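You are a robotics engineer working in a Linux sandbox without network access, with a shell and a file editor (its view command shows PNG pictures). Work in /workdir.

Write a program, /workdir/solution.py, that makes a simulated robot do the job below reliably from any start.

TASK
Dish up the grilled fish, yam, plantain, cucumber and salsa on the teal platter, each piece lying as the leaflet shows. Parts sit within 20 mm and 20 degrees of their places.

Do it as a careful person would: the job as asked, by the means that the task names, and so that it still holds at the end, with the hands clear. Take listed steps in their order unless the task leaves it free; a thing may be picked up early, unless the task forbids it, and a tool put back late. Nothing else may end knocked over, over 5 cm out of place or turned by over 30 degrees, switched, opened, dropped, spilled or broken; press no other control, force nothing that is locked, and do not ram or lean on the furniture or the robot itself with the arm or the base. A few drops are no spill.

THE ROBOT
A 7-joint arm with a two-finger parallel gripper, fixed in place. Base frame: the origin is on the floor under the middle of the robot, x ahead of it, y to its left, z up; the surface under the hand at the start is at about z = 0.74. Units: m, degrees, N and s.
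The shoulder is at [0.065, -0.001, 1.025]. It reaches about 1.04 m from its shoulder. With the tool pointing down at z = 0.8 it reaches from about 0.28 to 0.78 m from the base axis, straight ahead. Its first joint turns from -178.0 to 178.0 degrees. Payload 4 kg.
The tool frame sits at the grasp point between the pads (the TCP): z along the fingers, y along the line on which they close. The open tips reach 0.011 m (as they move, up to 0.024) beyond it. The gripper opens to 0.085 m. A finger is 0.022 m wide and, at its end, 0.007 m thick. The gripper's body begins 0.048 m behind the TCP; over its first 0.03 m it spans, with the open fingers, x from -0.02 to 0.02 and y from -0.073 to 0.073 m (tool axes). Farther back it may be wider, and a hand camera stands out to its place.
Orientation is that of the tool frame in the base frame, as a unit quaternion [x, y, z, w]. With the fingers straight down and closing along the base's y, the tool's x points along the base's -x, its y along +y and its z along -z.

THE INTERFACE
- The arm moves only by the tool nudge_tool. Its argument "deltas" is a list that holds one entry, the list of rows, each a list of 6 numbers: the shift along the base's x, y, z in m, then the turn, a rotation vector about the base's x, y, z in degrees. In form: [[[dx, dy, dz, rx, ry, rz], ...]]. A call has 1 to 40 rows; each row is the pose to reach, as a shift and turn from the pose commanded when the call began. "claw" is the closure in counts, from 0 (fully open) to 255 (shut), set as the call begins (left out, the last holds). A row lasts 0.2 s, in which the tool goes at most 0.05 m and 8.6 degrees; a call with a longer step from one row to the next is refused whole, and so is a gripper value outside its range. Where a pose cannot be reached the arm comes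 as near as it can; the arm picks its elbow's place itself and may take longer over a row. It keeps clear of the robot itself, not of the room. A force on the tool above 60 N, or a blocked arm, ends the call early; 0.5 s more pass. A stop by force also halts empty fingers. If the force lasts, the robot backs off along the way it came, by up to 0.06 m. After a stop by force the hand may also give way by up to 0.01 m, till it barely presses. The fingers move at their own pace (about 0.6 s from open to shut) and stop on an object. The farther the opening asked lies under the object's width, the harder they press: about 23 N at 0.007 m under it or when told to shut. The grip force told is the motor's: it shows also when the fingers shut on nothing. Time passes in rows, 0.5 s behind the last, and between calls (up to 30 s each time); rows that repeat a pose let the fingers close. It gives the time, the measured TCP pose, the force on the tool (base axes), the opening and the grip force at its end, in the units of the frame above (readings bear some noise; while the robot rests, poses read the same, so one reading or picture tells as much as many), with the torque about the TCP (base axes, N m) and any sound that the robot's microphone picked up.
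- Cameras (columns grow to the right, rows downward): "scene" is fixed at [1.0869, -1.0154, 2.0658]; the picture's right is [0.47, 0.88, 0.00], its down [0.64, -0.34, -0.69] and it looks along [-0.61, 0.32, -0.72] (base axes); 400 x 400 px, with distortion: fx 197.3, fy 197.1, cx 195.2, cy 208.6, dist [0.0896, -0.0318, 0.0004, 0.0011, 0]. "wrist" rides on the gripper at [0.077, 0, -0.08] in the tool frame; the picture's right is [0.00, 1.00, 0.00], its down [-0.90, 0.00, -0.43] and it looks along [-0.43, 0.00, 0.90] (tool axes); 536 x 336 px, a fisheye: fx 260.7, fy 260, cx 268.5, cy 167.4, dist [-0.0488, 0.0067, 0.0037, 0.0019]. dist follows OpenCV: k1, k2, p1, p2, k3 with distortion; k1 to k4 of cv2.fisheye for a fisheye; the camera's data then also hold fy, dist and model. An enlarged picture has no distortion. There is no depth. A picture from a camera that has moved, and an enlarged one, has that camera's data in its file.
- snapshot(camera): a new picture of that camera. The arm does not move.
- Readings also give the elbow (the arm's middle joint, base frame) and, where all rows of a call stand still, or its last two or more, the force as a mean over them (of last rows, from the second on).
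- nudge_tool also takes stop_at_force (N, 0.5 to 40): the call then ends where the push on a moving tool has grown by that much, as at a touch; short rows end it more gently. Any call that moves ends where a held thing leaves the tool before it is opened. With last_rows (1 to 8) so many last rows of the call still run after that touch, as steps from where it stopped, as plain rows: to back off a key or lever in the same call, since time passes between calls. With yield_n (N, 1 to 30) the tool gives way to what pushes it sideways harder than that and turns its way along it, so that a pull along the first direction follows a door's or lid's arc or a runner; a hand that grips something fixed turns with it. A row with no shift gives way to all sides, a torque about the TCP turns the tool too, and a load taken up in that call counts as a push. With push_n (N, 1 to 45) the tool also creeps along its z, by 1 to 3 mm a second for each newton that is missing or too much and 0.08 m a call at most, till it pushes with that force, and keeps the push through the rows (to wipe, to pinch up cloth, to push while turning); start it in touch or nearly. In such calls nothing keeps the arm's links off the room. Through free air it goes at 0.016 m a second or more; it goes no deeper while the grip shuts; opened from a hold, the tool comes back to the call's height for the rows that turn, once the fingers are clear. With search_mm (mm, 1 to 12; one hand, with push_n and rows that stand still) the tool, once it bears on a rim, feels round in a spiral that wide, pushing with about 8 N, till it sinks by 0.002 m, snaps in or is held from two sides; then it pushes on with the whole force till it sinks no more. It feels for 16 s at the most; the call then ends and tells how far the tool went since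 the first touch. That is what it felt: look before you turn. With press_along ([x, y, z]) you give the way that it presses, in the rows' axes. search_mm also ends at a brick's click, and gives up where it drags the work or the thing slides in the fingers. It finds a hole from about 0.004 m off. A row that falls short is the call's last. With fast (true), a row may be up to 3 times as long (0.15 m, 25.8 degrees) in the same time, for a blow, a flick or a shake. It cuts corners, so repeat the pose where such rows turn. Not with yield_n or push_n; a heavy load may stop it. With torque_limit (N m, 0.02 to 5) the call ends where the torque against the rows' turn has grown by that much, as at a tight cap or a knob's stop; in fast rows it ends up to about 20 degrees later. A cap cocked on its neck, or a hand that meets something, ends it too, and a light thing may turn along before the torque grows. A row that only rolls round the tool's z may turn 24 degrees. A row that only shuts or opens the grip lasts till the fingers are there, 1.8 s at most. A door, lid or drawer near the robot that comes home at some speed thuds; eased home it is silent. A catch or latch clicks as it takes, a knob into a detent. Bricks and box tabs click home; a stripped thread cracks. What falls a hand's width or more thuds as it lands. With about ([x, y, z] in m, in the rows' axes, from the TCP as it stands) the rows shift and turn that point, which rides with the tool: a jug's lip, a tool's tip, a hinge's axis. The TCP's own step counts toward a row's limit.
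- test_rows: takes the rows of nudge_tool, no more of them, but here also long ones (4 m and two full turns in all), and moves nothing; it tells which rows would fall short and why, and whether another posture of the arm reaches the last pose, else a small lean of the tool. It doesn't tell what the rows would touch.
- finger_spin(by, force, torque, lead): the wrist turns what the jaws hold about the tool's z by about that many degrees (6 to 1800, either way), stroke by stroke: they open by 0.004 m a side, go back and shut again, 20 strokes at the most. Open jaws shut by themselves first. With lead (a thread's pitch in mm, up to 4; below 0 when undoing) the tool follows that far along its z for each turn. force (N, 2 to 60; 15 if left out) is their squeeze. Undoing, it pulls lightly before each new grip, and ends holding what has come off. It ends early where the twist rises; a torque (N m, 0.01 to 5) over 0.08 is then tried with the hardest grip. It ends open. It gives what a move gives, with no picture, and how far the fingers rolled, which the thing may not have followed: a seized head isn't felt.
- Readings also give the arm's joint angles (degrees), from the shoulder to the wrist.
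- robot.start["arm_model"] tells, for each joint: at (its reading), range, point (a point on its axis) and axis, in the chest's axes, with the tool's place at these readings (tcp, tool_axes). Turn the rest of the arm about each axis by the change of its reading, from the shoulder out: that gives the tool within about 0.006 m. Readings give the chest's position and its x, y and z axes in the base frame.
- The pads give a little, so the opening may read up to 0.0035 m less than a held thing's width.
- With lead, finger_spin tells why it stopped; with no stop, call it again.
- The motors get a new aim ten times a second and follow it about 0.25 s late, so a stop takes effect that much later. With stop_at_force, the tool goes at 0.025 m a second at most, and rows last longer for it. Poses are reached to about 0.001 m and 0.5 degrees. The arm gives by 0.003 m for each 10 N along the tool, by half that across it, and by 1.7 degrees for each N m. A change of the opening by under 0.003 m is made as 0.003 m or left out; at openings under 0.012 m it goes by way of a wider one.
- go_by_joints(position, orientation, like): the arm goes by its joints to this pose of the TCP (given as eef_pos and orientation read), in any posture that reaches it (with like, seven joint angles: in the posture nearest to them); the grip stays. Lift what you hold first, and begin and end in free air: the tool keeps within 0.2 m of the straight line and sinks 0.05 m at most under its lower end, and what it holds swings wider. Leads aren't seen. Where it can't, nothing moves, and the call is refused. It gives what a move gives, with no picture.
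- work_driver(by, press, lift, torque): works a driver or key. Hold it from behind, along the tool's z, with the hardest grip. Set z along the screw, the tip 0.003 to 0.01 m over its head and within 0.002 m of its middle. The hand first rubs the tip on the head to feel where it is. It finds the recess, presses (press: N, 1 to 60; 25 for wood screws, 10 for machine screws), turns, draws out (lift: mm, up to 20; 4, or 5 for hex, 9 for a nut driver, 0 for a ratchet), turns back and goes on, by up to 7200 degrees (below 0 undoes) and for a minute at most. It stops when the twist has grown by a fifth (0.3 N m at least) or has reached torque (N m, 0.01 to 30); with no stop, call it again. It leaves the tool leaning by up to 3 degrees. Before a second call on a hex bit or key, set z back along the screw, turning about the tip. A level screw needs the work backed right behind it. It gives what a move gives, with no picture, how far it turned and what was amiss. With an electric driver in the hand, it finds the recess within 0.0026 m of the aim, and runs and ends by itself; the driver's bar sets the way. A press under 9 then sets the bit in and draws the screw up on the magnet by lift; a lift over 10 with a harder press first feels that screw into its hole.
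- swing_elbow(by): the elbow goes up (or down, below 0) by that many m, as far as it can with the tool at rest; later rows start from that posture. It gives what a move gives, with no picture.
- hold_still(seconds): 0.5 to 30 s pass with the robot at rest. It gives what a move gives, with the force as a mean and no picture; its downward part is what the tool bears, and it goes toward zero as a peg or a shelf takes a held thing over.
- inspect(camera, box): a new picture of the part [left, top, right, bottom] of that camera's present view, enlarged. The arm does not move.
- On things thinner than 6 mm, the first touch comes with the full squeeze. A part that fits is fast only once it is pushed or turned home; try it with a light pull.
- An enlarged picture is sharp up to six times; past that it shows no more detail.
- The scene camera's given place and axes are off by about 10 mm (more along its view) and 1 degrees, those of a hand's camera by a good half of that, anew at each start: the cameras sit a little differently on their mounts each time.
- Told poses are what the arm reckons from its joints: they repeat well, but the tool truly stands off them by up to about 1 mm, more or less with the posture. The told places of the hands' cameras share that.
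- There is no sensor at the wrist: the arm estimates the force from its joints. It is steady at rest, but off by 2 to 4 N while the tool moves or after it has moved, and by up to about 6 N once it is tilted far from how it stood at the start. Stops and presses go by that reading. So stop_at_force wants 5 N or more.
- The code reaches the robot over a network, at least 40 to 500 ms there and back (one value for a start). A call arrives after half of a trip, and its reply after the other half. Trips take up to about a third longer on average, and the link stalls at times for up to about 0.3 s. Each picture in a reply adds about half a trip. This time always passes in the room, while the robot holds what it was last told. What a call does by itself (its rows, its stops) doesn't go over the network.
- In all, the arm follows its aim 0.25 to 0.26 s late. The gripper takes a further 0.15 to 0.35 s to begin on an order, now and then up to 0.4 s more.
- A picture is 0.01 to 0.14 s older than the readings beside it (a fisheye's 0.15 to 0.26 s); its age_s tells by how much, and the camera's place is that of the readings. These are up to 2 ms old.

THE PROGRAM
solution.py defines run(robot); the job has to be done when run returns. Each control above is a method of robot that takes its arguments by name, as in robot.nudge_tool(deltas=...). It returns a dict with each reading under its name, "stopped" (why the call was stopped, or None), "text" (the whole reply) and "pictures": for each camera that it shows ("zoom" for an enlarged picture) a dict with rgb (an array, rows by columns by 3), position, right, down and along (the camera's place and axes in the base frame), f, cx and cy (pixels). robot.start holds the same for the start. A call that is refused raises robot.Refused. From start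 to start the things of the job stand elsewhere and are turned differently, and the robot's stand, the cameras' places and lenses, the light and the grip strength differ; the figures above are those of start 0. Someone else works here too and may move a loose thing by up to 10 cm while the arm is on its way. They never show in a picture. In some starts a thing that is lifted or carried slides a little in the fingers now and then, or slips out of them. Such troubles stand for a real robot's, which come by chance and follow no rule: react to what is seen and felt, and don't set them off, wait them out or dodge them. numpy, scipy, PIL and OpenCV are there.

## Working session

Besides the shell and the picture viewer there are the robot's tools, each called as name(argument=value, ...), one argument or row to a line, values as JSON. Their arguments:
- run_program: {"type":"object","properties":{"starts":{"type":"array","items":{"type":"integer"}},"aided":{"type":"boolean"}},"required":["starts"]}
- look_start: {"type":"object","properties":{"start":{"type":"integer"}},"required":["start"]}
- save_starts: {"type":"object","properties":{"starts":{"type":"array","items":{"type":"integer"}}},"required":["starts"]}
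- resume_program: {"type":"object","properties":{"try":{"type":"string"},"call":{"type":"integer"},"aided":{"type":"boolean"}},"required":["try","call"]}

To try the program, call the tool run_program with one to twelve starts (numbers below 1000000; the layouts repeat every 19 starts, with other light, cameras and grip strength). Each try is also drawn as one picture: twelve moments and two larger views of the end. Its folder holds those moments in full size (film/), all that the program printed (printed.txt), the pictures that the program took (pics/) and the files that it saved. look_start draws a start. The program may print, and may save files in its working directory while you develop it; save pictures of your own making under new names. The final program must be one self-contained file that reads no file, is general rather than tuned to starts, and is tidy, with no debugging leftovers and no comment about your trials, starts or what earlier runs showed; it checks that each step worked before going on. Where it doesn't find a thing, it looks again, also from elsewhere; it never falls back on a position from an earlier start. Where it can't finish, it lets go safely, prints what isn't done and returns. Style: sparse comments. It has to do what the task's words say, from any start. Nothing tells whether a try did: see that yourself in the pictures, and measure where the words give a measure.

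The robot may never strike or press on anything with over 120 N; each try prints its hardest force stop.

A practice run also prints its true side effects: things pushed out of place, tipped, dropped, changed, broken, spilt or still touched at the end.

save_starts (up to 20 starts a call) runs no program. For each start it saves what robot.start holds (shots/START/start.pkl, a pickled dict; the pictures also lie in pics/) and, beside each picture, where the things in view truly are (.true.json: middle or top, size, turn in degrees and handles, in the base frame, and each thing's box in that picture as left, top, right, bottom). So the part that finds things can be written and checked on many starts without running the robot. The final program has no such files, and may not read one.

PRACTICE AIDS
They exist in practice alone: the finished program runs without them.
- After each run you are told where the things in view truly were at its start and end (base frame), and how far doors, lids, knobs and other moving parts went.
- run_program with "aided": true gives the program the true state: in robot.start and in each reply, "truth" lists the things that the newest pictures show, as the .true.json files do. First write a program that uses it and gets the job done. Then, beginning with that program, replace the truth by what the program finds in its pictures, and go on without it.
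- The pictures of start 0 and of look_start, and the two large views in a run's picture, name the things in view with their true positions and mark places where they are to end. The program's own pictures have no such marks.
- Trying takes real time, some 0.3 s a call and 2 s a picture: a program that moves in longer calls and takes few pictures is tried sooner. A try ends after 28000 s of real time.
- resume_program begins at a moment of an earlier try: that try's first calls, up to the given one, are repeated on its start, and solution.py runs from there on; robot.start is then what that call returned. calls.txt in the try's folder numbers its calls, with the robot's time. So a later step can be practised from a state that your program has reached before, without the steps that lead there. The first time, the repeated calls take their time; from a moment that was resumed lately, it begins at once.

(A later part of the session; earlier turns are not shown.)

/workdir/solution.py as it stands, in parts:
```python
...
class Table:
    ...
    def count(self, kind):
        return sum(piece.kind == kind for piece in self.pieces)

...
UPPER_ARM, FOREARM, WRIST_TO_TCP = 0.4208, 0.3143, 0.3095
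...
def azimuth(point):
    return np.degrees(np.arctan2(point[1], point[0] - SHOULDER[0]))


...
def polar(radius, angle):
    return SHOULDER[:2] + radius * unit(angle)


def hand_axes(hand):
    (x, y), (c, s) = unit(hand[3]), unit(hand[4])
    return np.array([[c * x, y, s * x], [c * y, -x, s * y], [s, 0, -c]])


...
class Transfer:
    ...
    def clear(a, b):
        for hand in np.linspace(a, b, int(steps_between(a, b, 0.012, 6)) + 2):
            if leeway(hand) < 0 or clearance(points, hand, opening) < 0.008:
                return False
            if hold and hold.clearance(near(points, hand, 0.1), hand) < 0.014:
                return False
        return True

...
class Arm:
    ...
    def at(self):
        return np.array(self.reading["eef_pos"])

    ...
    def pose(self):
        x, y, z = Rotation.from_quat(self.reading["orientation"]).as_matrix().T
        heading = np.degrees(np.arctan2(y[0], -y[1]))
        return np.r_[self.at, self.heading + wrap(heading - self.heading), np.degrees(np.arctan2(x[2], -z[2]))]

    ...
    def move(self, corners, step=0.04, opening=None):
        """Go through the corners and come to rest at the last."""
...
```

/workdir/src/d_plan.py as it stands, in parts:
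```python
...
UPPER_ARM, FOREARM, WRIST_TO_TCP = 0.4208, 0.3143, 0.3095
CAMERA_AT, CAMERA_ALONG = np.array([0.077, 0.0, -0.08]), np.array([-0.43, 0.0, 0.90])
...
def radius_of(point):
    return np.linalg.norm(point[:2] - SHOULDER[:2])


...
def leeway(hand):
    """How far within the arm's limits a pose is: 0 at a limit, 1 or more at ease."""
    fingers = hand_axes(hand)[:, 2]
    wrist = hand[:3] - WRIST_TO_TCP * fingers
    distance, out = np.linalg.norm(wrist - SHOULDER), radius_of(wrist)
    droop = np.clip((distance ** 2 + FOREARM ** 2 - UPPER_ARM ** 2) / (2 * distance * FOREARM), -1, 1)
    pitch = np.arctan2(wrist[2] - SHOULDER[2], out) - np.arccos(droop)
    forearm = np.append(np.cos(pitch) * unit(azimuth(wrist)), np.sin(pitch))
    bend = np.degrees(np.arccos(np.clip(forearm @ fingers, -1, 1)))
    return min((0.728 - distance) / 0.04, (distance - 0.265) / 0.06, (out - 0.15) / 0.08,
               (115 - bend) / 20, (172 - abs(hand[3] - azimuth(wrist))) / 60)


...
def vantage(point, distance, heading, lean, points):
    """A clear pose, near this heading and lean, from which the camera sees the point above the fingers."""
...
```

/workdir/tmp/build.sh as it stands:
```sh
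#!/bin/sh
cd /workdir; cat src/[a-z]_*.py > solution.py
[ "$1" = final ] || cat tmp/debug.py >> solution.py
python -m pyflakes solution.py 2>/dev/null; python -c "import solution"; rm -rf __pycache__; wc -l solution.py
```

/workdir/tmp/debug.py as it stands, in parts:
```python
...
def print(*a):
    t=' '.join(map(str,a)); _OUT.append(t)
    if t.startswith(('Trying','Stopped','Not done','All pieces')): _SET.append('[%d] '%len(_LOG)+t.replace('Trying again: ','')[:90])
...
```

run_program(
  starts=[14,2,4,6],
  aided=true,
)

```text
start 14: the program ran to its end; ended at 1502 s after 827 calls; force stops 0; side effects: none; picture: runs/038_start14/film.png
truly, at the start (base frame, m): teal platter middle [0.428, -0.152, 0.749], turned -92.0 degrees; grilled fish middle [0.55, -0.466, 0.755], turned -90.0 degrees; grilled fish middle [0.47, -0.466, 0.755], turned -90.0 degrees; yam slice middle [0.512, 0.217, 0.753], turned 51.0 degrees; yam slice middle [0.674, 0.14, 0.749], turned -149.0 degrees; yam slice middle [0.678, 0.334, 0.749], turned -50.0 degrees; yam slice middle [0.482, 0.142, 0.753], turned -90.0 degrees; plantain slice middle [0.409, 0.249, 0.752], turned 0.0 degrees; plantain slice middle [0.331, 0.241, 0.752], turned -57.0 degrees; plantain slice middle [0.409, 0.125, 0.752], turned 0.0 degrees; plantain slice middle [0.273, 0.079, 0.748], turned 83.0 degrees; plantain slice middle [0.34, 0.147, 0.752], turned -90.0 degrees; cucumber slice middle [0.397, -0.517, 0.752], turned -90.0 degrees; cucumber slice middle [0.335, -0.517, 0.752], turned -90.0 degrees; salsa pot middle [0.361, -0.441, 0.765], turned -123.0 degrees; white tray middle [0.445, 0.187, 0.746], turned -90.0 degrees
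truly, at the end (base frame, m): teal platter middle [0.428, -0.152, 0.749], turned -92.0 degrees; grilled fish middle [0.392, -0.09, 0.757], turned -91.0 degrees; grilled fish middle [0.469, -0.092, 0.757], turned -93.0 degrees; yam slice middle [0.524, -0.119, 0.755], turned 39.0 degrees; yam slice middle [0.522, -0.19, 0.755], turned 129.0 degrees; yam slice middle [0.52, -0.259, 0.755], turned -62.0 degrees; yam slice middle [0.527, -0.048, 0.755], turned -102.0 degrees; plantain slice middle [0.337, -0.089, 0.754], turned -39.0 degrees; plantain slice middle [0.332, -0.207, 0.754], turned 139.0 degrees; plantain slice middle [0.338, -0.03, 0.754], turned -41.0 degrees; plantain slice middle [0.329, -0.265, 0.754], turned 140.0 degrees; plantain slice middle [0.334, -0.148, 0.754], turned 139.0 degrees; cucumber slice middle [0.473, -0.218, 0.754], turned -23.0 degrees; cucumber slice middle [0.38, -0.216, 0.754], turned -82.0 degrees; salsa pot middle [0.425, -0.264, 0.767], turned -125.0 degrees; fish platter leaflet middle [0.744, -0.148, 0.873], turned -96.0 degrees
[9] search
[13] the arm stopped short (out of reach)
[14] the arm stopped short (out of reach)
[15] the arm stopped short (out of reach)
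[16] the arm stopped short (out of reach)
[17] the arm stopped short (out of reach)
[18] the arm stopped short (out of reach)
[19] the arm stopped short (out of reach)
[20] the arm stopped short (out of reach)
[21] the arm stopped short (out of reach)
[22] the arm stopped short (out of reach)
[23] the arm stopped short (out of reach)
[24] the arm stopped short (out of reach)
[25] the arm stopped short (out of reach)
[26] the arm stopped short (out of reach)
[27] the arm stopped short (out of reach)
[28] the arm stopped short (out of reach)
[29] the arm stopped short (out of reach)
[30] the arm stopped short (out of reach)
[31] the arm stopped short (out of reach)
[32] the arm stopped short (out of reach)
[33] the arm stopped short (out of reach)
[34] the arm stopped short (out of reach)
[35] the arm stopped short (out of reach)
[36] the arm stopped short (out of reach)
[37] the arm stopped short (out of reach)
[38] the arm stopped short (out of reach)
[39] the arm stopped short (out of reach)
[40] the arm stopped short (out of reach)
[41] the arm stopped short (out of reach)
[42] the arm stopped short (out of reach)
[43] the arm stopped short (out of reach)
[44] the arm stopped short (out of reach)
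[45] the arm stopped short (out of reach)
[46] the arm stopped short (out of reach)
[47] the arm stopped short (out of reach)
[48] the arm stopped short (out of reach)
[49] the arm stopped short (out of reach)
[50] the arm stopped short (out of reach)
[51] the arm stopped short (out of reach)
[52] the arm stopped short (out of reach)
[69] the arm stopped short (out of reach)
[72] the arm stopped short (out of reach)
[75] the arm stopped short (out of reach)
[78] the arm stopped short (out of reach)
[81] the arm stopped short (out of reach)
[84] the arm stopped short (out of reach)
[87] the arm stopped short (out of reach)
[96] the yam isn't where it was
[102] the arm stopped short (out of reach)
[125] All pieces lie on the platter as the leaflet shows.
cpu 202 takes 22 TRUE f5/-1 f5/1 s1 c2 c1 p1/-1 p1/1 p1/-1 p1/-1 p2/0 y3 y3 y3 y5

start 2: the program ran to its end; ended at 640 s after 236 calls; force stops 0; side effects: none; picture: runs/038_start2/film.png
truly, at the start (base frame, m): teal platter middle [0.523, 0.378, 0.749], turned -47.0 degrees; grilled fish middle [0.789, 0.201, 0.755], turned -45.0 degrees; grilled fish middle [0.733, 0.144, 0.755], turned -45.0 degrees; yam slice middle [0.359, 0.746, 0.749], turned -1.0 degrees; yam slice middle [0.388, 0.608, 0.753], turned -31.0 degrees; yam slice middle [0.247, 0.646, 0.753], turned -45.0 degrees; yam slice middle [0.331, 0.557, 0.753], turned -67.0 degrees; plantain slice middle [0.184, 0.607, 0.752], turned 45.0 degrees; plantain slice middle [0.228, 0.563, 0.752], turned 45.0 degrees; plantain slice middle [0.215, 0.386, 0.748], turned 129.0 degrees; plantain slice middle [0.142, 0.531, 0.752], turned 117.0 degrees; plantain slice middle [0.194, 0.474, 0.752], turned -127.0 degrees; cucumber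 slice middle [0.717, 0.057, 0.752], turned -45.0 degrees; cucumber slice middle [0.673, 0.013, 0.752], turned -45.0 degrees; salsa pot middle [0.636, 0.128, 0.765], turned -45.0 degrees; red tray middle [0.716, 0.126, 0.746], turned -45.0 degrees
truly, at the end (base frame, m): teal platter middle [0.523, 0.378, 0.749], turned -47.0 degrees; grilled fish middle [0.453, 0.398, 0.757], turned -47.0 degrees; grilled fish middle [0.508, 0.45, 0.757], turned -47.0 degrees; yam slice middle [0.617, 0.417, 0.755], turned 12.0 degrees; yam slice middle [0.665, 0.365, 0.755], turned 3.0 degrees; yam slice middle [0.52, 0.52, 0.755], turned -72.0 degrees; yam slice middle [0.569, 0.469, 0.755], turned -144.0 degrees; plantain slice middle [0.455, 0.313, 0.754], turned 5.0 degrees; plantain slice middle [0.413, 0.356, 0.754], turned 5.0 degrees; plantain slice middle [0.537, 0.227, 0.754], turned 4.0 degrees; plantain slice middle [0.497, 0.27, 0.754], turned 5.0 degrees; plantain slice middle [0.374, 0.399, 0.754], turned -176.0 degrees; cucumber slice middle [0.603, 0.361, 0.754], turned 13.0 degrees; cucumber slice middle [0.534, 0.297, 0.754], turned -51.0 degrees; salsa pot middle [0.6, 0.296, 0.767], turned -43.0 degrees
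[57] All pieces lie on the platter as the leaflet shows.
cpu 110 takes 15 TRUE f5/0 f4/0 s1 c1 c1 p1/-1 p1/0 p1/0 p3/0 p2/-1 y3 y4 y3 y3

start 4: the program ran to its end; ended at 680 s after 250 calls; force stops 0; side effects: none; picture: runs/038_start4/film.png
truly, at the start (base frame, m): teal platter middle [0.519, 0.301, 0.749], turned -46.0 degrees; grilled fish middle [0.789, 0.13, 0.755], turned -45.0 degrees; grilled fish middle [0.733, 0.073, 0.755], turned -45.0 degrees; yam slice middle [0.446, 0.622, 0.749], turned -112.0 degrees; yam slice middle [0.247, 0.576, 0.753], turned -45.0 degrees; yam slice middle [0.289, 0.526, 0.753], turned -132.0 degrees; plantain slice middle [0.184, 0.536, 0.752], turned 45.0 degrees; plantain slice middle [0.287, 0.433, 0.752], turned -72.0 degrees; plantain slice middle [0.116, 0.41, 0.748], turned -70.0 degrees; plantain slice middle [0.151, 0.472, 0.752], turned -45.0 degrees; plantain slice middle [0.207, 0.415, 0.752], turned -45.0 degrees; cucumber slice middle [0.696, 0.007, 0.752], turned 136.0 degrees; cucumber slice middle [0.684, -0.071, 0.752], turned -134.0 degrees; salsa pot middle [0.61, 0.031, 0.765], turned -134.0 degrees; white tray middle [0.253, 0.518, 0.746], turned -45.0 degrees
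truly, at the end (base frame, m): teal platter middle [0.519, 0.301, 0.749], turned -46.0 degrees; grilled fish middle [0.448, 0.318, 0.757], turned -46.0 degrees; grilled fish middle [0.503, 0.37, 0.757], turned -47.0 degrees; yam slice middle [0.513, 0.443, 0.755], turned 2.0 degrees; yam slice middle [0.66, 0.289, 0.755], turned -98.0 degrees; yam slice middle [0.562, 0.391, 0.755], turned -91.0 degrees; yam slice middle [0.612, 0.341, 0.755], turned -162.0 degrees; plantain slice middle [0.369, 0.319, 0.754], turned 7.0 degrees; plantain slice middle [0.492, 0.191, 0.754], turned -176.0 degrees; plantain slice middle [0.533, 0.149, 0.754], turned -174.0 degrees; plantain slice middle [0.409, 0.276, 0.754], turned -173.0 degrees; plantain slice middle [0.451, 0.233, 0.754], turned -173.0 degrees; cucumber slice middle [0.598, 0.286, 0.754], turned 60.0 degrees; cucumber slice middle [0.531, 0.219, 0.754], turned -140.0 degrees; salsa pot middle [0.596, 0.219, 0.767], turned -130.0 degrees; fish platter leaflet middle [0.699, 0.501, 0.873], turned -43.0 degrees
[31] the plantain isn't where it was
[51] the arm stopped short (stopped in row 7: the held thing left the tool; the commanded pose 
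[60] All pieces lie on the platter as the leaflet shows.
cpu 119 takes 16 TRUE f3/-1 f6/0 s2 c1 c2 p2/1 p3/1 p3/1 p2/-2 p2/0 y2 y2 y3 y1

start 6: the program ran to its end; ended at 568 s after 219 calls; force stops 0; side effects: none; picture: runs/038_start6/film.png
truly, at the start (base frame, m): teal platter middle [0.467, -0.151, 0.749], turned -89.0 degrees; grilled fish middle [0.55, -0.466, 0.755], turned -90.0 degrees; grilled fish middle [0.47, -0.466, 0.755], turned -90.0 degrees; yam slice middle [0.644, 0.177, 0.749], turned -86.0 degrees; yam slice middle [0.52, 0.111, 0.753], turned -135.0 degrees; yam slice middle [0.482, 0.232, 0.753], turned -90.0 degrees; yam slice middle [0.628, 0.251, 0.749], turned 57.0 degrees; plantain slice middle [0.409, 0.249, 0.752], turned 0.0 degrees; plantain slice middle [0.409, 0.187, 0.752], turned 0.0 degrees; plantain slice middle [0.409, 0.125, 0.752], turned 0.0 degrees; plantain slice middle [0.34, 0.227, 0.752], turned -90.0 degrees; plantain slice middle [0.34, 0.147, 0.752], turned -90.0 degrees; cucumber slice middle [0.397, -0.517, 0.752], turned -90.0 degrees; cucumber slice middle [0.338, -0.547, 0.752], turned -34.0 degrees; salsa pot middle [0.363, -0.422, 0.765], turned -90.0 degrees; red tray middle [0.445, -0.467, 0.746], turned -90.0 degrees
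truly, at the end (base frame, m): teal platter middle [0.467, -0.151, 0.749], turned -89.0 degrees; grilled fish middle [0.428, -0.091, 0.757], turned -89.0 degrees; grilled fish middle [0.505, -0.089, 0.757], turned -89.0 degrees; yam slice middle [0.562, -0.114, 0.755], turned -64.0 degrees; yam slice middle [0.564, -0.256, 0.755], turned 166.0 degrees; yam slice middle [0.559, -0.043, 0.755], turned -119.0 degrees; yam slice middle [0.562, -0.186, 0.755], turned 68.0 degrees; plantain slice middle [0.373, -0.212, 0.754], turned -37.0 degrees; plantain slice middle [0.369, -0.035, 0.754], turned -38.0 degrees; plantain slice middle [0.371, -0.094, 0.754], turned -37.0 degrees; plantain slice middle [0.373, -0.154, 0.754], turned 144.0 degrees; plantain slice middle [0.376, -0.272, 0.754], turned 141.0 degrees; cucumber slice middle [0.515, -0.217, 0.754], turned -29.0 degrees; cucumber slice middle [0.422, -0.217, 0.754], turned -23.0 degrees; salsa pot middle [0.469, -0.262, 0.767], turned -89.0 degrees; fish platter leaflet middle [0.75, -0.192, 0.873], turned -86.0 degrees
[53] All pieces lie on the platter as the leaflet shows.
cpu 94 takes 14 TRUE f6/0 f4/0 s0 c1 c1 p2/-1 p1/0 p1/1 p1/0 p2/-2 y2 y4 y3 y3
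```

```bash
cd /workdir; cut -c1-260 runs/038_start14/dbg.txt | grep -v '^  stroke' | sed -n 1,48p; echo ....; grep -n SHORT runs/038_start14/dbg.txt | cut -c1-220 | tail -42 | awk 'NR%4==0'
```

```text
 locate platter False None False
 locate platter True [  0.4291  -0.1543 267.5885] 3/-0
 locate platter True [  0.4289  -0.1551 267.3116] 3/-1
 locate white tray True [ 0.4485  0.1841 90.6304] 5/1
 locate red tray True [ 0.4438 -0.4683 90.    ] 2/0
 view 0 n=5 p2/1 y1 y1 y4 y3
 view 1 n=9 c7 c7 f7/0 f7/0 y2 y4
 view 2 n=9 c6 c7 f8/0 f7/0 y2
 view 3 n=10 c2 c3 s3 f2/0 f2/0
 view 4 n=13 p2/0 p1/-1 y2 p1/1 y2 y5 y3 p1/2
 cal [-2.4435 -0.477   4.6714  1.4838  0.204  -4.9286] 0.7400
 view 5 n=13 c3 c3 s3 f1/-1
 cal [-3.0909  0.9074  6.232   2.2599  0.3679 -3.3962] 0.7401
 view 6 n=13 c1 c1 s1 f1/-0 f1/-0
 cal [-3.5793  2.0441  6.0225 -0.8404  0.1029 -2.5775] 0.7400
 view 7 n=13 c1 c1 s1
 cal [-3.8762  1.7361  6.2352 -0.589  -0.2934 -2.4711] 0.7397
 locate platter True [  0.4295  -0.1514 268.1078] 2/0
 locate white tray True [ 0.4462  0.1881 90.0388] 2/0
 locate red tray True [ 0.4459 -0.465  90.    ] 2/0
 view 0 n=6 p2/1 p2/0 y3 y3 y3 y3
 view 1 n=10 c2 c2 f1/0 f2/0 y2 y2
 view 2 n=10 c2 c2 f1/0 f1/0 y2
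 view 3 n=11 c2 c2 s1 f1/0 f1/0
 view 4 n=13 p2/1 y2 y2 p2/0 p1/1 p1/5 y2 y2
 view 5 n=13 c1 c1 s1 f2/-0 f2/-1
 view 6 n=13 c2 c2 s1 f1/-0 f2/-0
 view 7 n=13 c1 c1 s1
 cal [-3.9456  2.1567  6.0628 -1.8957 -0.3589 -2.7486] 0.7397
 locate platter True [  0.4287  -0.1511 268.0039] 1/0
 view 8 n=13 c1 c1 y3 p2/4 s1 f1/-0 y2 y2 f2/-0
SEARCH 13 14
 view 9 n=13 p2/1 s1 y3 f1/-0
 view 10 n=13 s1 y2 f1/-0 f2/-0
 view 11 n=14 p2/0 p2/0 y2 y2 p2/0 y2 p2/6
 view 12 n=15 p3/1 p3/2 p3/-1 y3 p3/3 c679
 SHORT [  0.4721  -0.2974   0.8661 -81.9596   5.1235] [  0.4713  -0.4588   0.8564 -90.3196   0.    ] [-175.4, -66.7, -90.4, 91.4, -67.1, 84.0, 4.6] None
 SHORT [  0.4731  -0.2972   0.8666 -81.963    5.0371] [  0.4713  -0.4588   0.8564 -90.3196   0.    ] [-175.4, -66.6, -90.5, 91.3, -67.0, 84.0, 4.4] None
 SHORT [  0.4743  -0.2974   0.8663 -81.4785   5.0354] [  0.4713  -0.4588   0.8564 -90.3196   0.    ] [-175.4, -66.6, -90.6, 91.1, -67.0, 84.0, 4.7] None
 SHORT [  0.4752  -0.2985   0.8664 -81.4785   5.0354] [  0.4713  -0.4588   0.8564 -90.3196   0.    ] [-175.6, -66.6, -90.7, 90.8, -67.0, 84.1, 4.6] None
Trying again: the arm stopped short (out of reach)
 view 13 n=15 s1
 SHORT [  0.4744  -0.3237   0.9414 -82.8213  10.0915] [  0.4713  -0.4588   0.8564 -90.3196   0.    ] [-175.3, -59.1, -88.9, 86.1, -59.4, 82.8, -0.3] None
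 SHORT [  0.4745  -0.3232   0.9415 -82.8219  10.2525] [  0.4713  -0.4588   0.8564 -90.3196   0.    ] [-175.3, -58.3, -90.0, 86.2, -58.4, 81.8, -0.8] None
 SHORT [  0.4745  -0.3232   0.9415 -82.8219  10.2525] [  0.4713  -0.4588   0.8564 -90.3196   0.    ] [-175.3, -58.3, -90.0, 86.2, -58.4, 81.8, -0.8] None
 SHORT [  0.4745  -0.3232   0.9415 -82.8219  10.2525] [  0.4713  -0.4588   0.8564 -90.3196   0.    ] [-175.3, -58.3, -90.0, 86.2, -58.4, 81.8, -0.8] None
Trying again: the arm stopped short (out of reach)
 view 14 n=15 c1 s1
....
272: SHORT [  0.3711  -0.3266   0.9588 -58.6246  11.8656] [  0.3933  -0.5105   0.8564 -50.       0.    ] [-175.4, -45.7, -89.0, 103.6, -54.1, 72.0, 39.1] None
329: SHORT [  0.3361  -0.2451   0.8056 -35.0243   0.5001] [  0.3297  -0.2657   0.8049 -39.9961   0.    ] [-175.2, -68.3, -89.4, 118.8, -70.9, 79.7, 77.5] None
343: SHORT [  0.3365  -0.2458   0.8055 -34.6965   0.424 ] [  0.3297  -0.2657   0.8049 -39.9961   0.    ] [-175.1, -68.2, -89.6, 118.7, -70.8, 79.4, 77.5] None
357: SHORT [  0.3355  -0.2449   0.8055 -34.8049   0.3559] [  0.3297  -0.2657   0.8049 -39.9961   0.    ] [-175.3, -69.7, -88.0, 118.8, -71.4, 81.6, 78.3] None
371: SHORT [  0.3353  -0.2447   0.8055 -34.5521   0.2795] [  0.3297  -0.2657   0.8049 -39.9961   0.    ] [-175.2, -67.6, -90.1, 118.8, -70.3, 78.7, 77.5] None
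385: SHORT [  0.3347  -0.2444   0.8059 -35.0225   0.0286] [  0.3297  -0.2657   0.8049 -39.9961   0.    ] [-175.2, -69.3, -88.5, 118.6, -70.8, 81.0, 77.6] None
399: SHORT [  0.3353  -0.2449   0.806  -34.6936  -0.2599] [  0.3297  -0.2657   0.8049 -39.9961   0.    ] [-175.4, -68.6, -89.2, 118.2, -70.3, 80.5, 77.4] None
413: SHORT [  0.3361  -0.2449   0.8052 -34.5517   0.4303] [  0.3297  -0.2657   0.8049 -39.9961   0.    ] [-175.4, -68.3, -89.6, 118.8, -70.9, 79.8, 78.0] None
460: SHORT [ 0.5183 -0.258   0.8196 17.8666  6.0347] [ 0.4972 -0.266   0.8825 17.8666 12.    ] [-175.2, -74.8, -88.9, 90.9, -80.6, 92.3, 104.1] None
465: SHORT [ 0.5148 -0.2575  0.8629 17.8498  7.6169] [ 0.5089 -0.2601  0.9614 17.8498 12.    ] [-175.1, -71.0, -86.0, 90.7, -78.3, 95.2, 104.4] None
```

View /workdir/runs/038_start14/film.png

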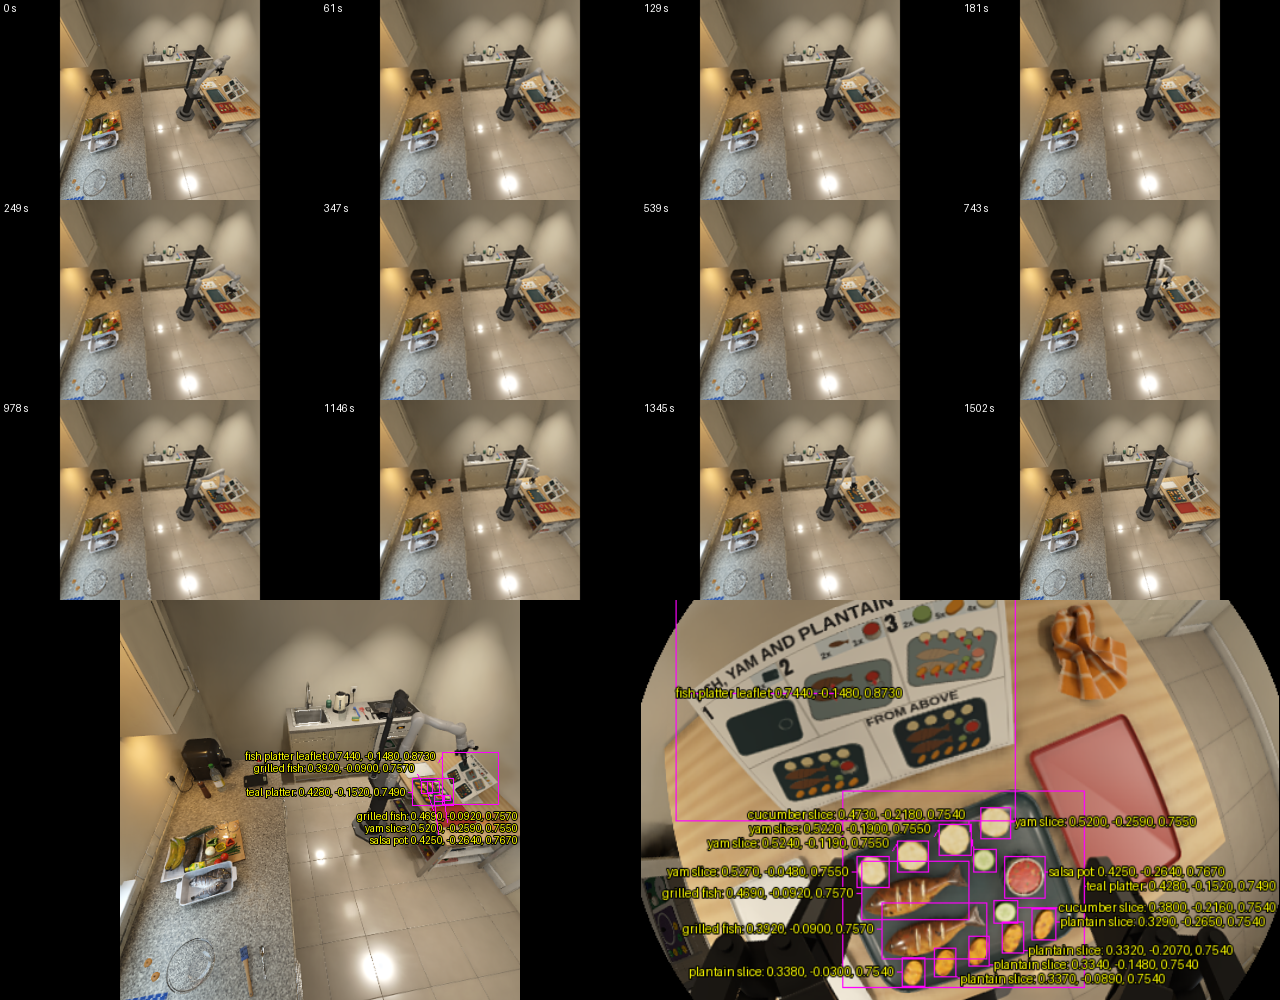

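```bash
cd /workdir; head -c 1500 runs/038_start14/calls.txt; python - <<'E'
import pickle,numpy as np
s=pickle.load(open('shots/0/start.pkl','rb'))
import pprint; pprint.pprint(s['arm_model'],width=200)
L=pickle.load(open('runs/038_start14/log.pkl','rb'))['log']
from scipy.spatial.transform import Rotation as R
for i,l in enumerate(L[:14]):
    z=R.from_quat(l['q']).as_matrix()[:,2]; w=l['p']-.3095*z
    print(i,l['p'].round(3),w.round(3),np.hypot(w[0]-.06,w[1]).round(3))
E
```

```text
1 1.8 s nudge_tool
2 7.9 s nudge_tool
3 9.7 s nudge_tool
4 9.8 s snapshot
5 14.4 s nudge_tool
6 14.5 s snapshot
7 17.6 s nudge_tool
8 17.7 s snapshot
9 21.3 s nudge_tool
10 21.4 s snapshot
11 26.6 s nudge_tool
12 26.7 s snapshot
13 52.7 s nudge_tool
14 54.9 s nudge_tool
15 54.9 s snapshot
16 61.1 s nudge_tool
17 61.1 s snapshot
18 67.5 s nudge_tool
19 67.6 s snapshot
20 97.0 s nudge_tool
21 97.1 s snapshot
22 103.1 s nudge_tool
23 103.2 s snapshot
24 107.7 s nudge_tool
25 107.8 s snapshot
26 114.0 s nudge_tool
27 114.0 s snapshot
28 121.8 s nudge_tool
29 121.9 s snapshot
30 129.1 s nudge_tool
31 130.0 s swing_elbow
32 130.7 s nudge_tool
33 131.6 s swing_elbow
34 132.4 s nudge_tool
35 133.2 s swing_elbow
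36 134.0 s nudge_tool
37 135.4 s nudge_tool
38 138.0 s nudge_tool
39 138.0 s snapshot
40 141.2 s nudge_tool
41 142.1 s swing_elbow
42 142.9 s nudge_tool
43 143.8 s swing_elbow
44 144.5 s nudge_tool
45 145.4 s swing_elbow
46 146.2 s nudge_tool
47 147.6 s nudge_tool
48 149.7 s nudge_tool
49 149.8 s snapshot
50 153.1 s nudge_tool
51 154.0 s swing_elbow
52 154.8 s nudge_tool
53 155.7 s swing_elbow
54 156.4 s nudge_tool
55 157.3 s swing_elbow
56 158.1 s nudge_tool
57 159.4 s nudge_tool
58 161.6 s nudge_tool
59 161.7 s snapshot
60 164.9 s nudge_tool
61 165.8 s swing_elbow
62 166.6 s nudge_tool
63 167.4 s swing_elbow
64 168.2 s nudge_tool
65 169.1 s swing_elbow
66 169.8 s nudge_tool
67 171.2 s nudge_tool
68 173.4 s nudge_tool
69 173.5 s snapshot
70 176.7 s nudge_tool
71 177.6 s swing{'at': [81.88, 22.23, -0.57, 91.13, 0.22, 66.62, 97.44],
 'axis': [[0.0, 0.0, 1.0], [-0.99, 0.1412, 0.0], [-0.0534, -0.3746, -0.9256], [-0.9912, 0.1322, 0.0037], [-0.1199, -0.9101, 0.3966], [-0.9914, 0.1307, 0.0002], [0.0002, -0.0003, 1.0]],
 'point': [[0.06, 0.0, -0.1284], [0.0653, -0.0008, 0.0], [0.0829, 0.0771, 0.1947], [0.0878, 0.1568, 0.3895], [0.1065, 0.3473, 0.3069], [0.119, 0.4438, 0.2648], [0.1188, 0.4438, 0.0974]],
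 'range': [[-175.0, 175.0], [-126.0, 126.0], [-175.0, 175.0], [2.0, 145.0], [-175.0, 175.0], [-117.0, 117.0], [-175.0, 175.0]],
 'slides': [False, False, False, False, False, False, False],
 'tcp': [0.1188, 0.4439, -0.0447],
 'tool_axes': [[-1.0, 0.0013, 0.0002], [0.0013, 1.0, 0.0003], [-0.0002, 0.0003, -1.0]]}
0 [0.536 0.117 1.14 ] [0.381 0.082 1.406] 0.332
1 [ 0.517 -0.177  1.14 ] [ 0.368 -0.12   1.405] 0.33
2 [ 0.512 -0.189  1.14 ] [ 0.365 -0.127  1.405] 0.33
3 [ 0.315 -0.418  1.14 ] [ 0.231 -0.282  1.405] 0.33
4 [0.528 0.146 1.14 ] [0.377 0.099 1.406] 0.332
5 [ 0.386 -0.522  0.903] [ 0.386 -0.522  1.213] 0.616
6 [ 0.38  -0.489  0.9  ] [ 0.326 -0.408  1.194] 0.487
7 [ 0.406 -0.508  0.903] [ 0.408 -0.508  1.213] 0.615
8 [ 0.38  -0.131  1.056] [ 0.262 -0.084  1.338] 0.219
9 [ 0.332 -0.112  0.985] [ 0.216 -0.063  1.268] 0.168
10 [ 0.382 -0.132  0.985] [ 0.265 -0.083  1.268] 0.221
11 [0.4   0.166 0.985] [0.287 0.111 1.268] 0.253
12 [0.242 0.117 0.906] [0.159 0.21  1.189] 0.233
13 [ 0.474 -0.29   0.962] [ 0.463 -0.226  1.264] 0.462
```

```bash
cd /workdir; cat tmp/vw.py | head -30; grep -n -B3 -A6 "isn't where\|left the tool" runs/038_start14/dbg.txt runs/038_start4/dbg.txt | grep -v stroke | cut -c1-230; grep -h -A14 "TAKE.*fish" runs/038_start*/dbg.txt | grep -B3 "held" | grep -v "^--" | cut -c1-100 | paste - - - - | head; python tmp/vw.py 038_start14 12 11 94 95
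```

```text
# python vw.py RUN i j k ... : montage of logged views
import sys,pickle,numpy as np,cv2
from PIL import Image
L=pickle.load(open('/workdir/runs/%s/log.pkl'%sys.argv[1],'rb'))['log']; T=[]
for i in map(int,sys.argv[2:]):
    im=np.ascontiguousarray(L[i]['pic']['rgb'][...,:3]).copy(); cv2.putText(im,str(i),(4,24),0,.8,(255,0,255),2); T.append(im)
n=2 if len(T)<=4 else 3
while len(T)%n: T.append(T[0]*0)
Image.fromarray(np.vstack([np.hstack(T[i:i+n]) for i in range(0,len(T),n)])).save('/workdir/tmp/l.png')
runs/038_start14/dbg.txt-438- view 94 n=15 y2 y2
runs/038_start14/dbg.txt-439- view 95 n=14 p2/3 GONE yam[ 0.4264 -0.2725  0.    ]
runs/038_start14/dbg.txt:440:Trying again: the yam isn't where it was
runs/038_start14/dbg.txt-441- view 96 n=14 c1 c1 p2/-1 p2/3 p2/-3 y2 s1
runs/038_start14/dbg.txt-442- view 97 n=14 y1
runs/038_start14/dbg.txt-443-TAKE t=1181 yam [0.6743 0.1412 0.    ] cost 1.1 hold [0. 0. 0.] 0 0.0 hand [  0.6743   0.1412   0.7658 100.       0.    ] open 0.0660
runs/038_start14/dbg.txt-444- lower True [ 0.2702 -0.0498  0.1127] False
runs/038_start14/dbg.txt-446- held w0.0468 F19.7
--
runs/038_start4/dbg.txt-110- view 29 n=14 p1/-0 c1 p2/-0 f1/0 f2/-1
runs/038_start4/dbg.txt-111- view 30 n=14 y1 p1/0 p1/2 y2 p1/1 GONE plantain[  0.2073   0.4138 134.4491]
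runs/038_start4/dbg.txt:112:Trying again: the plantain isn't where it was
runs/038_start4/dbg.txt-113- view 31 n=14 p1/0 p1/2 y1 p1/1 y1 y2 y1
runs/038_start4/dbg.txt-114- view 32 n=14 p1/-1 y1 y1 y2 p1/0 p1/-3
runs/038_start4/dbg.txt-115-TAKE t=372 plantain [  0.2212   0.4861 132.2454] cost 1.5 hold [0. 0. 0.] 0 0.0 hand [  0.2212   0.4861   0.7725 132.2454   0.    ] open 0.0490
runs/038_start4/dbg.txt-116- lower True [ 0.1338 -0.3645 -0.267 ] False
runs/038_start4/dbg.txt-118- held w0.0289 F8.4
--
runs/038_start4/dbg.txt-170- lower True [0.0786 0.0995 0.3525] False
runs/038_start4/dbg.txt-172- held w0.0468 F10.5
runs/038_start4/dbg.txt:173: SHORT [ 0.2973  0.5192  0.8122 69.3831  0.    ] [ 0.6113  0.3396  0.8123 43.9615  0.    ] [59.9, 49.1, -10.2, 76.7, 9.4, 55.1, -2.7] stopped in row 7: the held thing left the tool; the commanded pose i
runs/038_start4/dbg.txt:174:Trying again: the arm stopped short (stopped in row 7: the held thing left the tool; the commanded pose is now the measured one)
runs/038_start4/dbg.txt-175- view 51 n=14 f1/-0 y1 y1 y2 y2
runs/038_start4/dbg.txt-176- view 52 n=14 y2
runs/038_start4/dbg.txt-177-TAKE t=604 yam [0.2902 0.5245 0.    ] cost 1.2 hold [0. 0. 0.] 0 0.0 hand [ 0.2902  0.5245  0.7703 70.      0.    ] open 0.0660
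runs/038_start4/dbg.txt-178- lower True [-0.6707  0.3444 -0.1475] False
runs/038_start4/dbg.txt-180- held w0.0464 F11.4
  stroke 57 66.0 +0.5 F0.1 dt1.0	 lower True [-0.1543 -0.1655  0.0423] False	  stroke 95 53.3 +1.4 F4.0 dt1.0	 held w0.0547 F4.0
  stroke 45 70.0 +0.3 F0.0 dt1.3	 lower True [0.7031 0.2403 0.4585] False	  stroke 95 53.3 +1.4 F4.4 dt1.1	 held w0.0547 F4.4
  stroke 57 66.0 -0.1 F0.0 dt1.3	 lower True [-0.1045 -0.1819 -0.2236] False	  stroke 95 53.3 +1.1 F3.8 dt1.2	 held w0.0544 F3.8
  stroke 45 70.0 -0.1 F0.0 dt1.3	 lower True [-0.0353 -0.2719 -0.8159] False	  stroke 95 53.3 +1.1 F4.0 dt1.3	 held w0.0544 F4.0
  stroke 57 66.0 +0.0 F0.0 dt1.4	 lower True [ 0.3607 -0.0834 -0.4179] False	  stroke 95 53.3 +1.6 F3.6 dt1.3	 held w0.0549 F3.6
  stroke 57 66.0 +0.4 F0.0 dt1.3	 lower True [-0.3953 -0.1529 -0.7307] False	  stroke 95 53.3 +1.6 F3.6 dt1.4	 held w0.0549 F3.6
  stroke 57 66.0 +0.0 F0.0 dt1.3	 lower True [-0.1009  0.0345  0.8355] False	  stroke 95 53.3 +1.6 F4.6 dt1.2	 held w0.0549 F4.6
  stroke 45 70.0 +0.5 F0.1 dt1.3	 lower True [ 0.2206  0.3343 -0.2962] False	  stroke 94 53.7 +1.2 F4.7 dt1.2	 held w0.0549 F4.7
```

View /workdir/tmp/l.png

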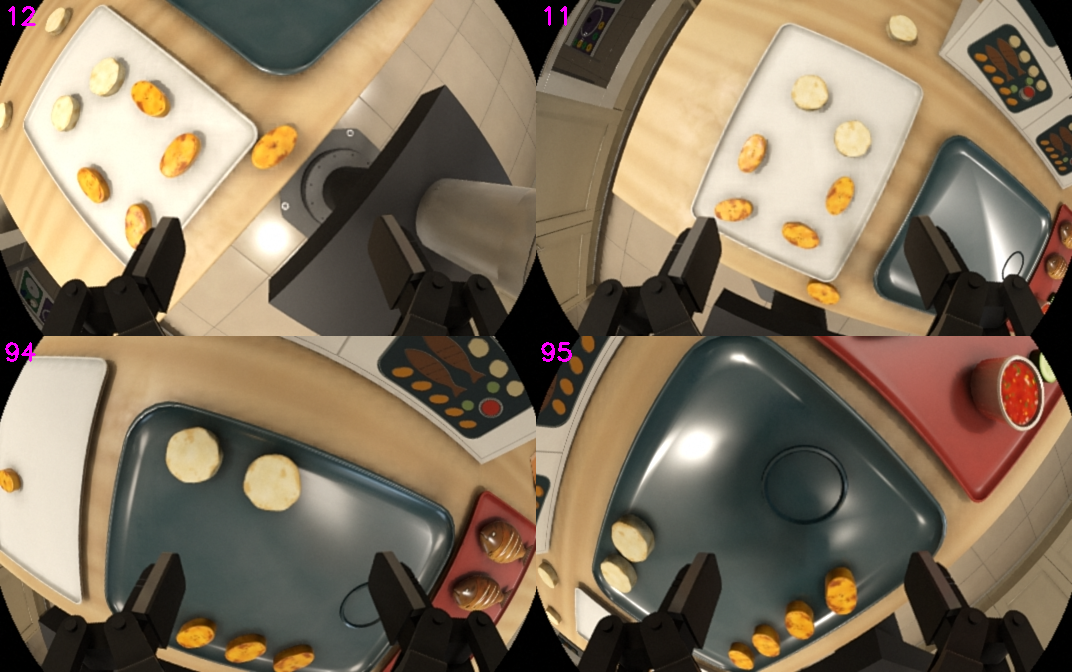

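```bash
cd /workdir; grep -h  "TAKE\|held" runs/038_start*/dbg.txt | cut -d' ' -f1-4 | paste - - | awk '{print $3,$6,$7}' | sort | awk '{a[$1]=a[$1]" "$2"/"$3} END{for(k in a)print k,a[k]}'; grep -n "n=15" runs/038_start14/dbg.txt | head -3;  grep -n "GONE" runs/038_start14/dbg.txt | cut -c1-200; grep -n "y[0-9][0-9]" runs/038_start14/dbg.txt | cut -c1-200
```

```text
cucumber  w0.0318/F10.9 w0.0318/F11.1 w0.0319/F12.0 w0.0320/F10.7 w0.0324/F7.0 w0.0324/F7.1 w0.0324/F9.3 w0.0325/F10.7
plantain  w0.0288/F12.2 w0.0288/F12.4 w0.0288/F12.5 w0.0288/F12.5 w0.0288/F12.6 w0.0288/F12.7 w0.0288/F13.0 w0.0288/F13.1 w0.0288/F13.2 w0.0288/F13.3 w0.0288/F13.4 w0.0288/F13.6 w0.0289/F11.7 w0.0289/F11.8 w0.0289/F12.0 w0.0289/F14.9 w0.0289/F15.1 w0.0289/F15.2 w0.0289/F15.4 w0.0289/F15.8 w0.0289/F16.4 w0.0289/F16.9 w0.0289/F7.5 w0.0289/F8.2 w0.0289/F8.4 w0.0289/F8.6 w0.0289/F8.8 w0.0492/F12.0 w0.0492/F9.4 w0.0497/F4.8
0.2973  the/arm
yam  w0.0462/F24.4 w0.0462/F24.5 w0.0463/F17.3 w0.0463/F19.5 w0.0464/F10.4 w0.0464/F11.4 w0.0466/F24.1 w0.0466/F24.4 w0.0468/F10.5 w0.0468/F11.0 w0.0468/F13.4 w0.0468/F18.9 w0.0468/F19.4 w0.0468/F19.5 w0.0468/F19.7 w0.0468/F19.7 w0.0468/F19.8
fish  w0.0544/F3.8 w0.0544/F4.0 w0.0547/F4.0 w0.0547/F4.4 w0.0549/F3.6 w0.0549/F3.6 w0.0549/F4.6 w0.0549/F4.7
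salsa  w0.0570/F16.5 w0.0571/F20.8 w0.0572/F19.2 w0.0576/F17.7
36: view 12 n=15 p3/1 p3/2 p3/-1 y3 p3/3 c679
42: view 13 n=15 s1
48: view 14 n=15 c1 s1
295: view 59 n=15 p1/1 y2 y1 p1/-0 GONE cucumber[0.2165 0.1515 0.    ]
439: view 95 n=14 p2/3 GONE yam[ 0.4264 -0.2725  0.    ]
258: view 49 n=16 c1 s1 y479
264: view 50 n=16 c1 s1 y481
270: view 51 n=16 c1 s1 y479
276: view 52 n=16 c1 s1 y481
```

```bash
cd /workdir; cat > tmp/exp.py <<'E'
def run(robot):
    arm=Arm(robot); out=[]
    def note(tag):
        q=arm.reading['joint angles']; w=arm.at-WRIST_TO_TCP*hand_axes(arm.pose)[:,2]
        out.append('%s %d/%d/%d'%(tag,q[0]-azimuth(w),q[1],q[2]))
    def go(tag,h):
        try: arm.move([h])
        except Setback: tag+='!'
        note(tag)
    def over(a,r=.49,z=.4,l=31): go('o%d'%a,np.r_[polar(r,a),.74+z,a,l])
    def low(a,r=.5): go('L%d'%a,np.r_[polar(r,a),.9,a,10])
    def fix():
        h=arm.pose; a=azimuth(h); t=arm.reading['time']
        arm.reading=robot.go_by_joints(position=h[:3].tolist(),orientation=list(arm.reading['orientation']),like=[a,10,0,80,0,70,h[3]-a]); arm.commanded=arm.at
        note('fix(%.1fs %.1fmm)'%(arm.reading['time']-t,np.linalg.norm(arm.at-h[:3])*1e3))
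    arm.move([np.r_[arm.at[:2],1.14,arm.pose[3:]]]); note('s')
    for a in (14,-20,-58,18): over(a)
    low(-50); go('n',np.r_[.38,-.131,1.056,-22,24]); go('n',np.r_[.332,-.112,.985,-22,24]); go('n',np.r_[.4,.166,.985,26,24]); go('n',np.r_[.242,.117,.906,-48,24]); low(30); low(-20); over(-20); fix(); low(-50)
    print(' | '.join(out)); out.clear()
    for a in (14,-20,-58,18): over(a,.56)
    low(-50); low(30)
    print(' | '.join(out)); out.clear()
    for a in (14,-20,-58,18): over(a,.53)
    low(-50); low(30); go('n',np.r_[.38,-.131,1.056,-22,24]); low(30); go('n',np.r_[.38,-.131,1.056,-22,24]); low(-60); go('n',np.r_[.38,-.131,1.056,-22,24]); fix(); low(30)
    print(' | '.join(out)); out.clear()
E
cat src/[a-z]_*.py tmp/exp.py > solution.py
```

```text
(no output)
```

run_program(
  starts=[14],
  aided=true,
)

```text
start 14: the program ran to its end; ended at 125 s after 35 calls; force stops 0; side effects: none; picture: runs/039_start14/film.png
truly, at the start (base frame, m): teal platter middle [0.428, -0.152, 0.749], turned -92.0 degrees; grilled fish middle [0.55, -0.466, 0.755], turned -90.0 degrees; grilled fish middle [0.47, -0.466, 0.755], turned -90.0 degrees; yam slice middle [0.512, 0.217, 0.753], turned 51.0 degrees; yam slice middle [0.674, 0.14, 0.749], turned -149.0 degrees; yam slice middle [0.678, 0.334, 0.749], turned -50.0 degrees; yam slice middle [0.482, 0.142, 0.753], turned -90.0 degrees; plantain slice middle [0.409, 0.249, 0.752], turned 0.0 degrees; plantain slice middle [0.331, 0.241, 0.752], turned -57.0 degrees; plantain slice middle [0.409, 0.125, 0.752], turned 0.0 degrees; plantain slice middle [0.273, 0.079, 0.748], turned 83.0 degrees; plantain slice middle [0.34, 0.147, 0.752], turned -90.0 degrees; cucumber slice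 middle [0.397, -0.517, 0.752], turned -90.0 degrees; cucumber slice middle [0.335, -0.517, 0.752], turned -90.0 degrees; salsa pot middle [0.361, -0.441, 0.765], turned -123.0 degrees; white tray middle [0.445, 0.187, 0.746], turned -90.0 degrees
truly, at the end (base frame, m): teal platter middle [0.428, -0.152, 0.749], turned -92.0 degrees; grilled fish middle [0.55, -0.466, 0.755], turned -90.0 degrees; grilled fish middle [0.47, -0.466, 0.755], turned -90.0 degrees; yam slice middle [0.512, 0.217, 0.753], turned 51.0 degrees; yam slice middle [0.674, 0.14, 0.749], turned -149.0 degrees; yam slice middle [0.678, 0.334, 0.749], turned -50.0 degrees; yam slice middle [0.482, 0.142, 0.753], turned -90.0 degrees; plantain slice middle [0.409, 0.249, 0.752], turned 0.0 degrees; plantain slice middle [0.331, 0.241, 0.752], turned -57.0 degrees; plantain slice middle [0.409, 0.125, 0.752], turned 0.0 degrees; plantain slice middle [0.273, 0.079, 0.748], turned 83.0 degrees; plantain slice middle [0.34, 0.147, 0.752], turned -90.0 degrees; salsa pot middle [0.361, -0.441, 0.765], turned -123.0 degrees; white tray middle [0.445, 0.187, 0.746], turned -90.0 degrees
s -40/20/-61 | o14 -28/4/-30 | o-20 -10/2/-11 | o-58 9/2/9 | o18 -32/4/-34 | L-50 -2/28/-3 | n -22/-10/-18 | n -9/-13/-7 | n -21/0/-21 | n -39/10/-43 | L30 -33/39/-52 | L-20 -27/34/-42 | o-20 -53/7/-59 | fix(3.4s 0.4mm) -5/2/-4 | L-50 8/27/12
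o14 -9/12/-12 | o-20 2/12/3 | o-58 16/12/21 | o18 -16/13/-21 | L-50 4/27/6 | L30 -12/29/-17
o14 -12/8/-14 | o-20 2/8/2 | o-58 18/7/21 | o18 -19/9/-22 | L-50 4/27/6 | L30 -13/29/-19 | n 5/-11/5 | L30 -13/29/-19 | n 5/-10/4 | L-60 15/28/22 | n 4/-10/3 | fix(2.0s 0.7mm) -24/-11/-19 | L30 -26/34/-40
```

```bash
cd /workdir; python - <<'E'
def sub(f,a,b):
    s=open(f).read(); assert s.count(a)==1,(f,a,s.count(a)); open(f,'w').write(s.replace(a,b))
sub('src/d_plan.py','''    bend = np.degrees(np.arccos(np.clip(forearm @ fingers, -1, 1)))
    return min((0.728 - distance) / 0.04, (distance - 0.265) / 0.06, (out - 0.15) / 0.08,
               (115 - bend) / 20, (172 - abs(hand[3] - azimuth(wrist))) / 60)''','''    bend = np.degrees(np.arccos(np.clip(forearm @ fingers, -1, 1)))
    stoop = np.degrees(np.arcsin(np.clip((out - FOREARM * np.cos(pitch)) / UPPER_ARM, -1, 1)))
    return min((0.728 - distance) / 0.04, (distance - 0.265) / 0.06, (out - 0.15) / 0.08, stoop / 20,
               (115 - bend) / 20, (172 - abs(hand[3] - azimuth(wrist))) / 60)''')
E
tmp/build.sh final; python - <<'E'
import sys; sys.path.insert(0,'/workdir')
from solution import *
np.set_printoptions(precision=3,suppress=True)
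pts=np.zeros((0,3))
for r in (.23,.3,.39,.45,.55):
    for d,turn,lean in ((.19,0,0),(.22,0,12),(.25,0,24),(.33,0,24),(.33,70,6),(.4,0,24),(.45,50,12),(.5,0,42)):
        h=vantage((*polar(r,0),.76),d,turn,lean,pts)
        if h is None: print(r,d,turn,lean,None); continue
        cam=h[:3]+hand_axes(h)@CAMERA_AT
        print(r,d,turn,lean,'->',h[3:],'cam r %.2f z %.2f'%(radius_of(cam),cam[2]-.74),'obl %.0f'%np.degrees(np.arctan2(np.linalg.norm(cam[:2]-polar(r,0)),cam[2]-.76)))
for r in (.49,.52,.53): print(leeway(np.r_[polar(r,0),1.14,0,31]))
print(leeway(np.r_[.1188,.4438,1.14,180,0]))
E
```

```text
1256 solution.py
0.23 0.19 0 0 -> [ 0. -6.] cam r 0.32 z 0.19 obl 28
0.23 0.22 0 12 -> [0. 0.] cam r 0.31 z 0.22 obl 22
0.23 0.25 0 24 -> [-70.  24.] cam r 0.23 z 0.27 obl 2
0.23 0.33 0 24 -> [-90.  24.] cam r 0.23 z 0.35 obl 2
0.23 0.33 70 6 -> [50. -6.] cam r 0.35 z 0.31 obl 28
0.23 0.4 0 24 -> [-110.   24.] cam r 0.24 z 0.42 obl 2
0.23 0.45 50 12 -> [50. -6.] cam r 0.40 z 0.42 obl 28
0.23 0.5 0 42 -> [-60.  42.] cam r 0.21 z 0.49 obl 20
0.3 0.19 0 0 -> [0. 0.] cam r 0.37 z 0.20 obl 22
0.3 0.22 0 12 -> [0. 6.] cam r 0.36 z 0.23 obl 16
0.3 0.25 0 24 -> [-50.  24.] cam r 0.29 z 0.27 obl 2
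0.3 0.33 0 24 -> [-70.  24.] cam r 0.30 z 0.35 obl 2
0.3 0.33 70 6 -> [70.  0.] cam r 0.36 z 0.33 obl 22
0.3 0.4 0 24 -> [-90.  24.] cam r 0.30 z 0.42 obl 2
0.3 0.45 50 12 -> [50.  0.] cam r 0.43 z 0.44 obl 22
0.3 0.5 0 42 -> [-60.  42.] cam r 0.26 z 0.49 obl 20
0.39 0.19 0 0 -> [0. 0.] cam r 0.46 z 0.20 obl 22
0.39 0.22 0 12 -> [ 0. 12.] cam r 0.43 z 0.24 obl 10
0.39 0.25 0 24 -> [-20.  24.] cam r 0.38 z 0.27 obl 2
0.39 0.33 0 24 -> [ 0. 12.] cam r 0.45 z 0.35 obl 10
0.39 0.33 70 6 -> [70.  6.] cam r 0.43 z 0.34 obl 16
0.39 0.4 0 24 -> [ 0. 12.] cam r 0.46 z 0.41 obl 10
0.39 0.45 50 12 -> [50. 12.] cam r 0.44 z 0.46 obl 10
0.39 0.5 0 42 -> [-60.  42.] cam r 0.34 z 0.49 obl 20
0.45 0.19 0 0 -> [0. 0.] cam r 0.52 z 0.20 obl 22
0.45 0.22 0 12 -> [ 0. 12.] cam r 0.49 z 0.24 obl 10
0.45 0.25 0 24 -> [ 0. 24.] cam r 0.44 z 0.27 obl 2
0.45 0.33 0 24 -> [-20.  24.] cam r 0.44 z 0.35 obl 2
0.45 0.33 70 6 -> [70.  6.] cam r 0.49 z 0.34 obl 16
0.45 0.4 0 24 -> [ 0. 18.] cam r 0.48 z 0.42 obl 4
0.45 0.45 50 12 -> [50. 12.] cam r 0.50 z 0.46 obl 10
0.45 0.5 0 42 -> [-50.  42.] cam r 0.36 z 0.49 obl 20
0.55 0.19 0 0 -> [0. 0.] cam r 0.62 z 0.20 obl 22
0.55 0.22 0 12 -> [ 0. 12.] cam r 0.59 z 0.24 obl 10
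0.55 0.25 0 24 -> [ 0. 24.] cam r 0.54 z 0.27 obl 2
0.55 0.33 0 24 -> [ 0. 24.] cam r 0.54 z 0.35 obl 2
0.55 0.33 70 6 -> [70.  6.] cam r 0.59 z 0.34 obl 16
0.55 0.4 0 24 -> [ 0. 24.] cam r 0.53 z 0.42 obl 2
0.55 0.45 50 12 -> [50. 12.] cam r 0.60 z 0.46 obl 10
0.55 0.5 0 42 -> [-40.  42.] cam r 0.43 z 0.49 obl 20
0.12845614915655845
0.33136237201637814
0.398971405661796
0.9315590437117658
```

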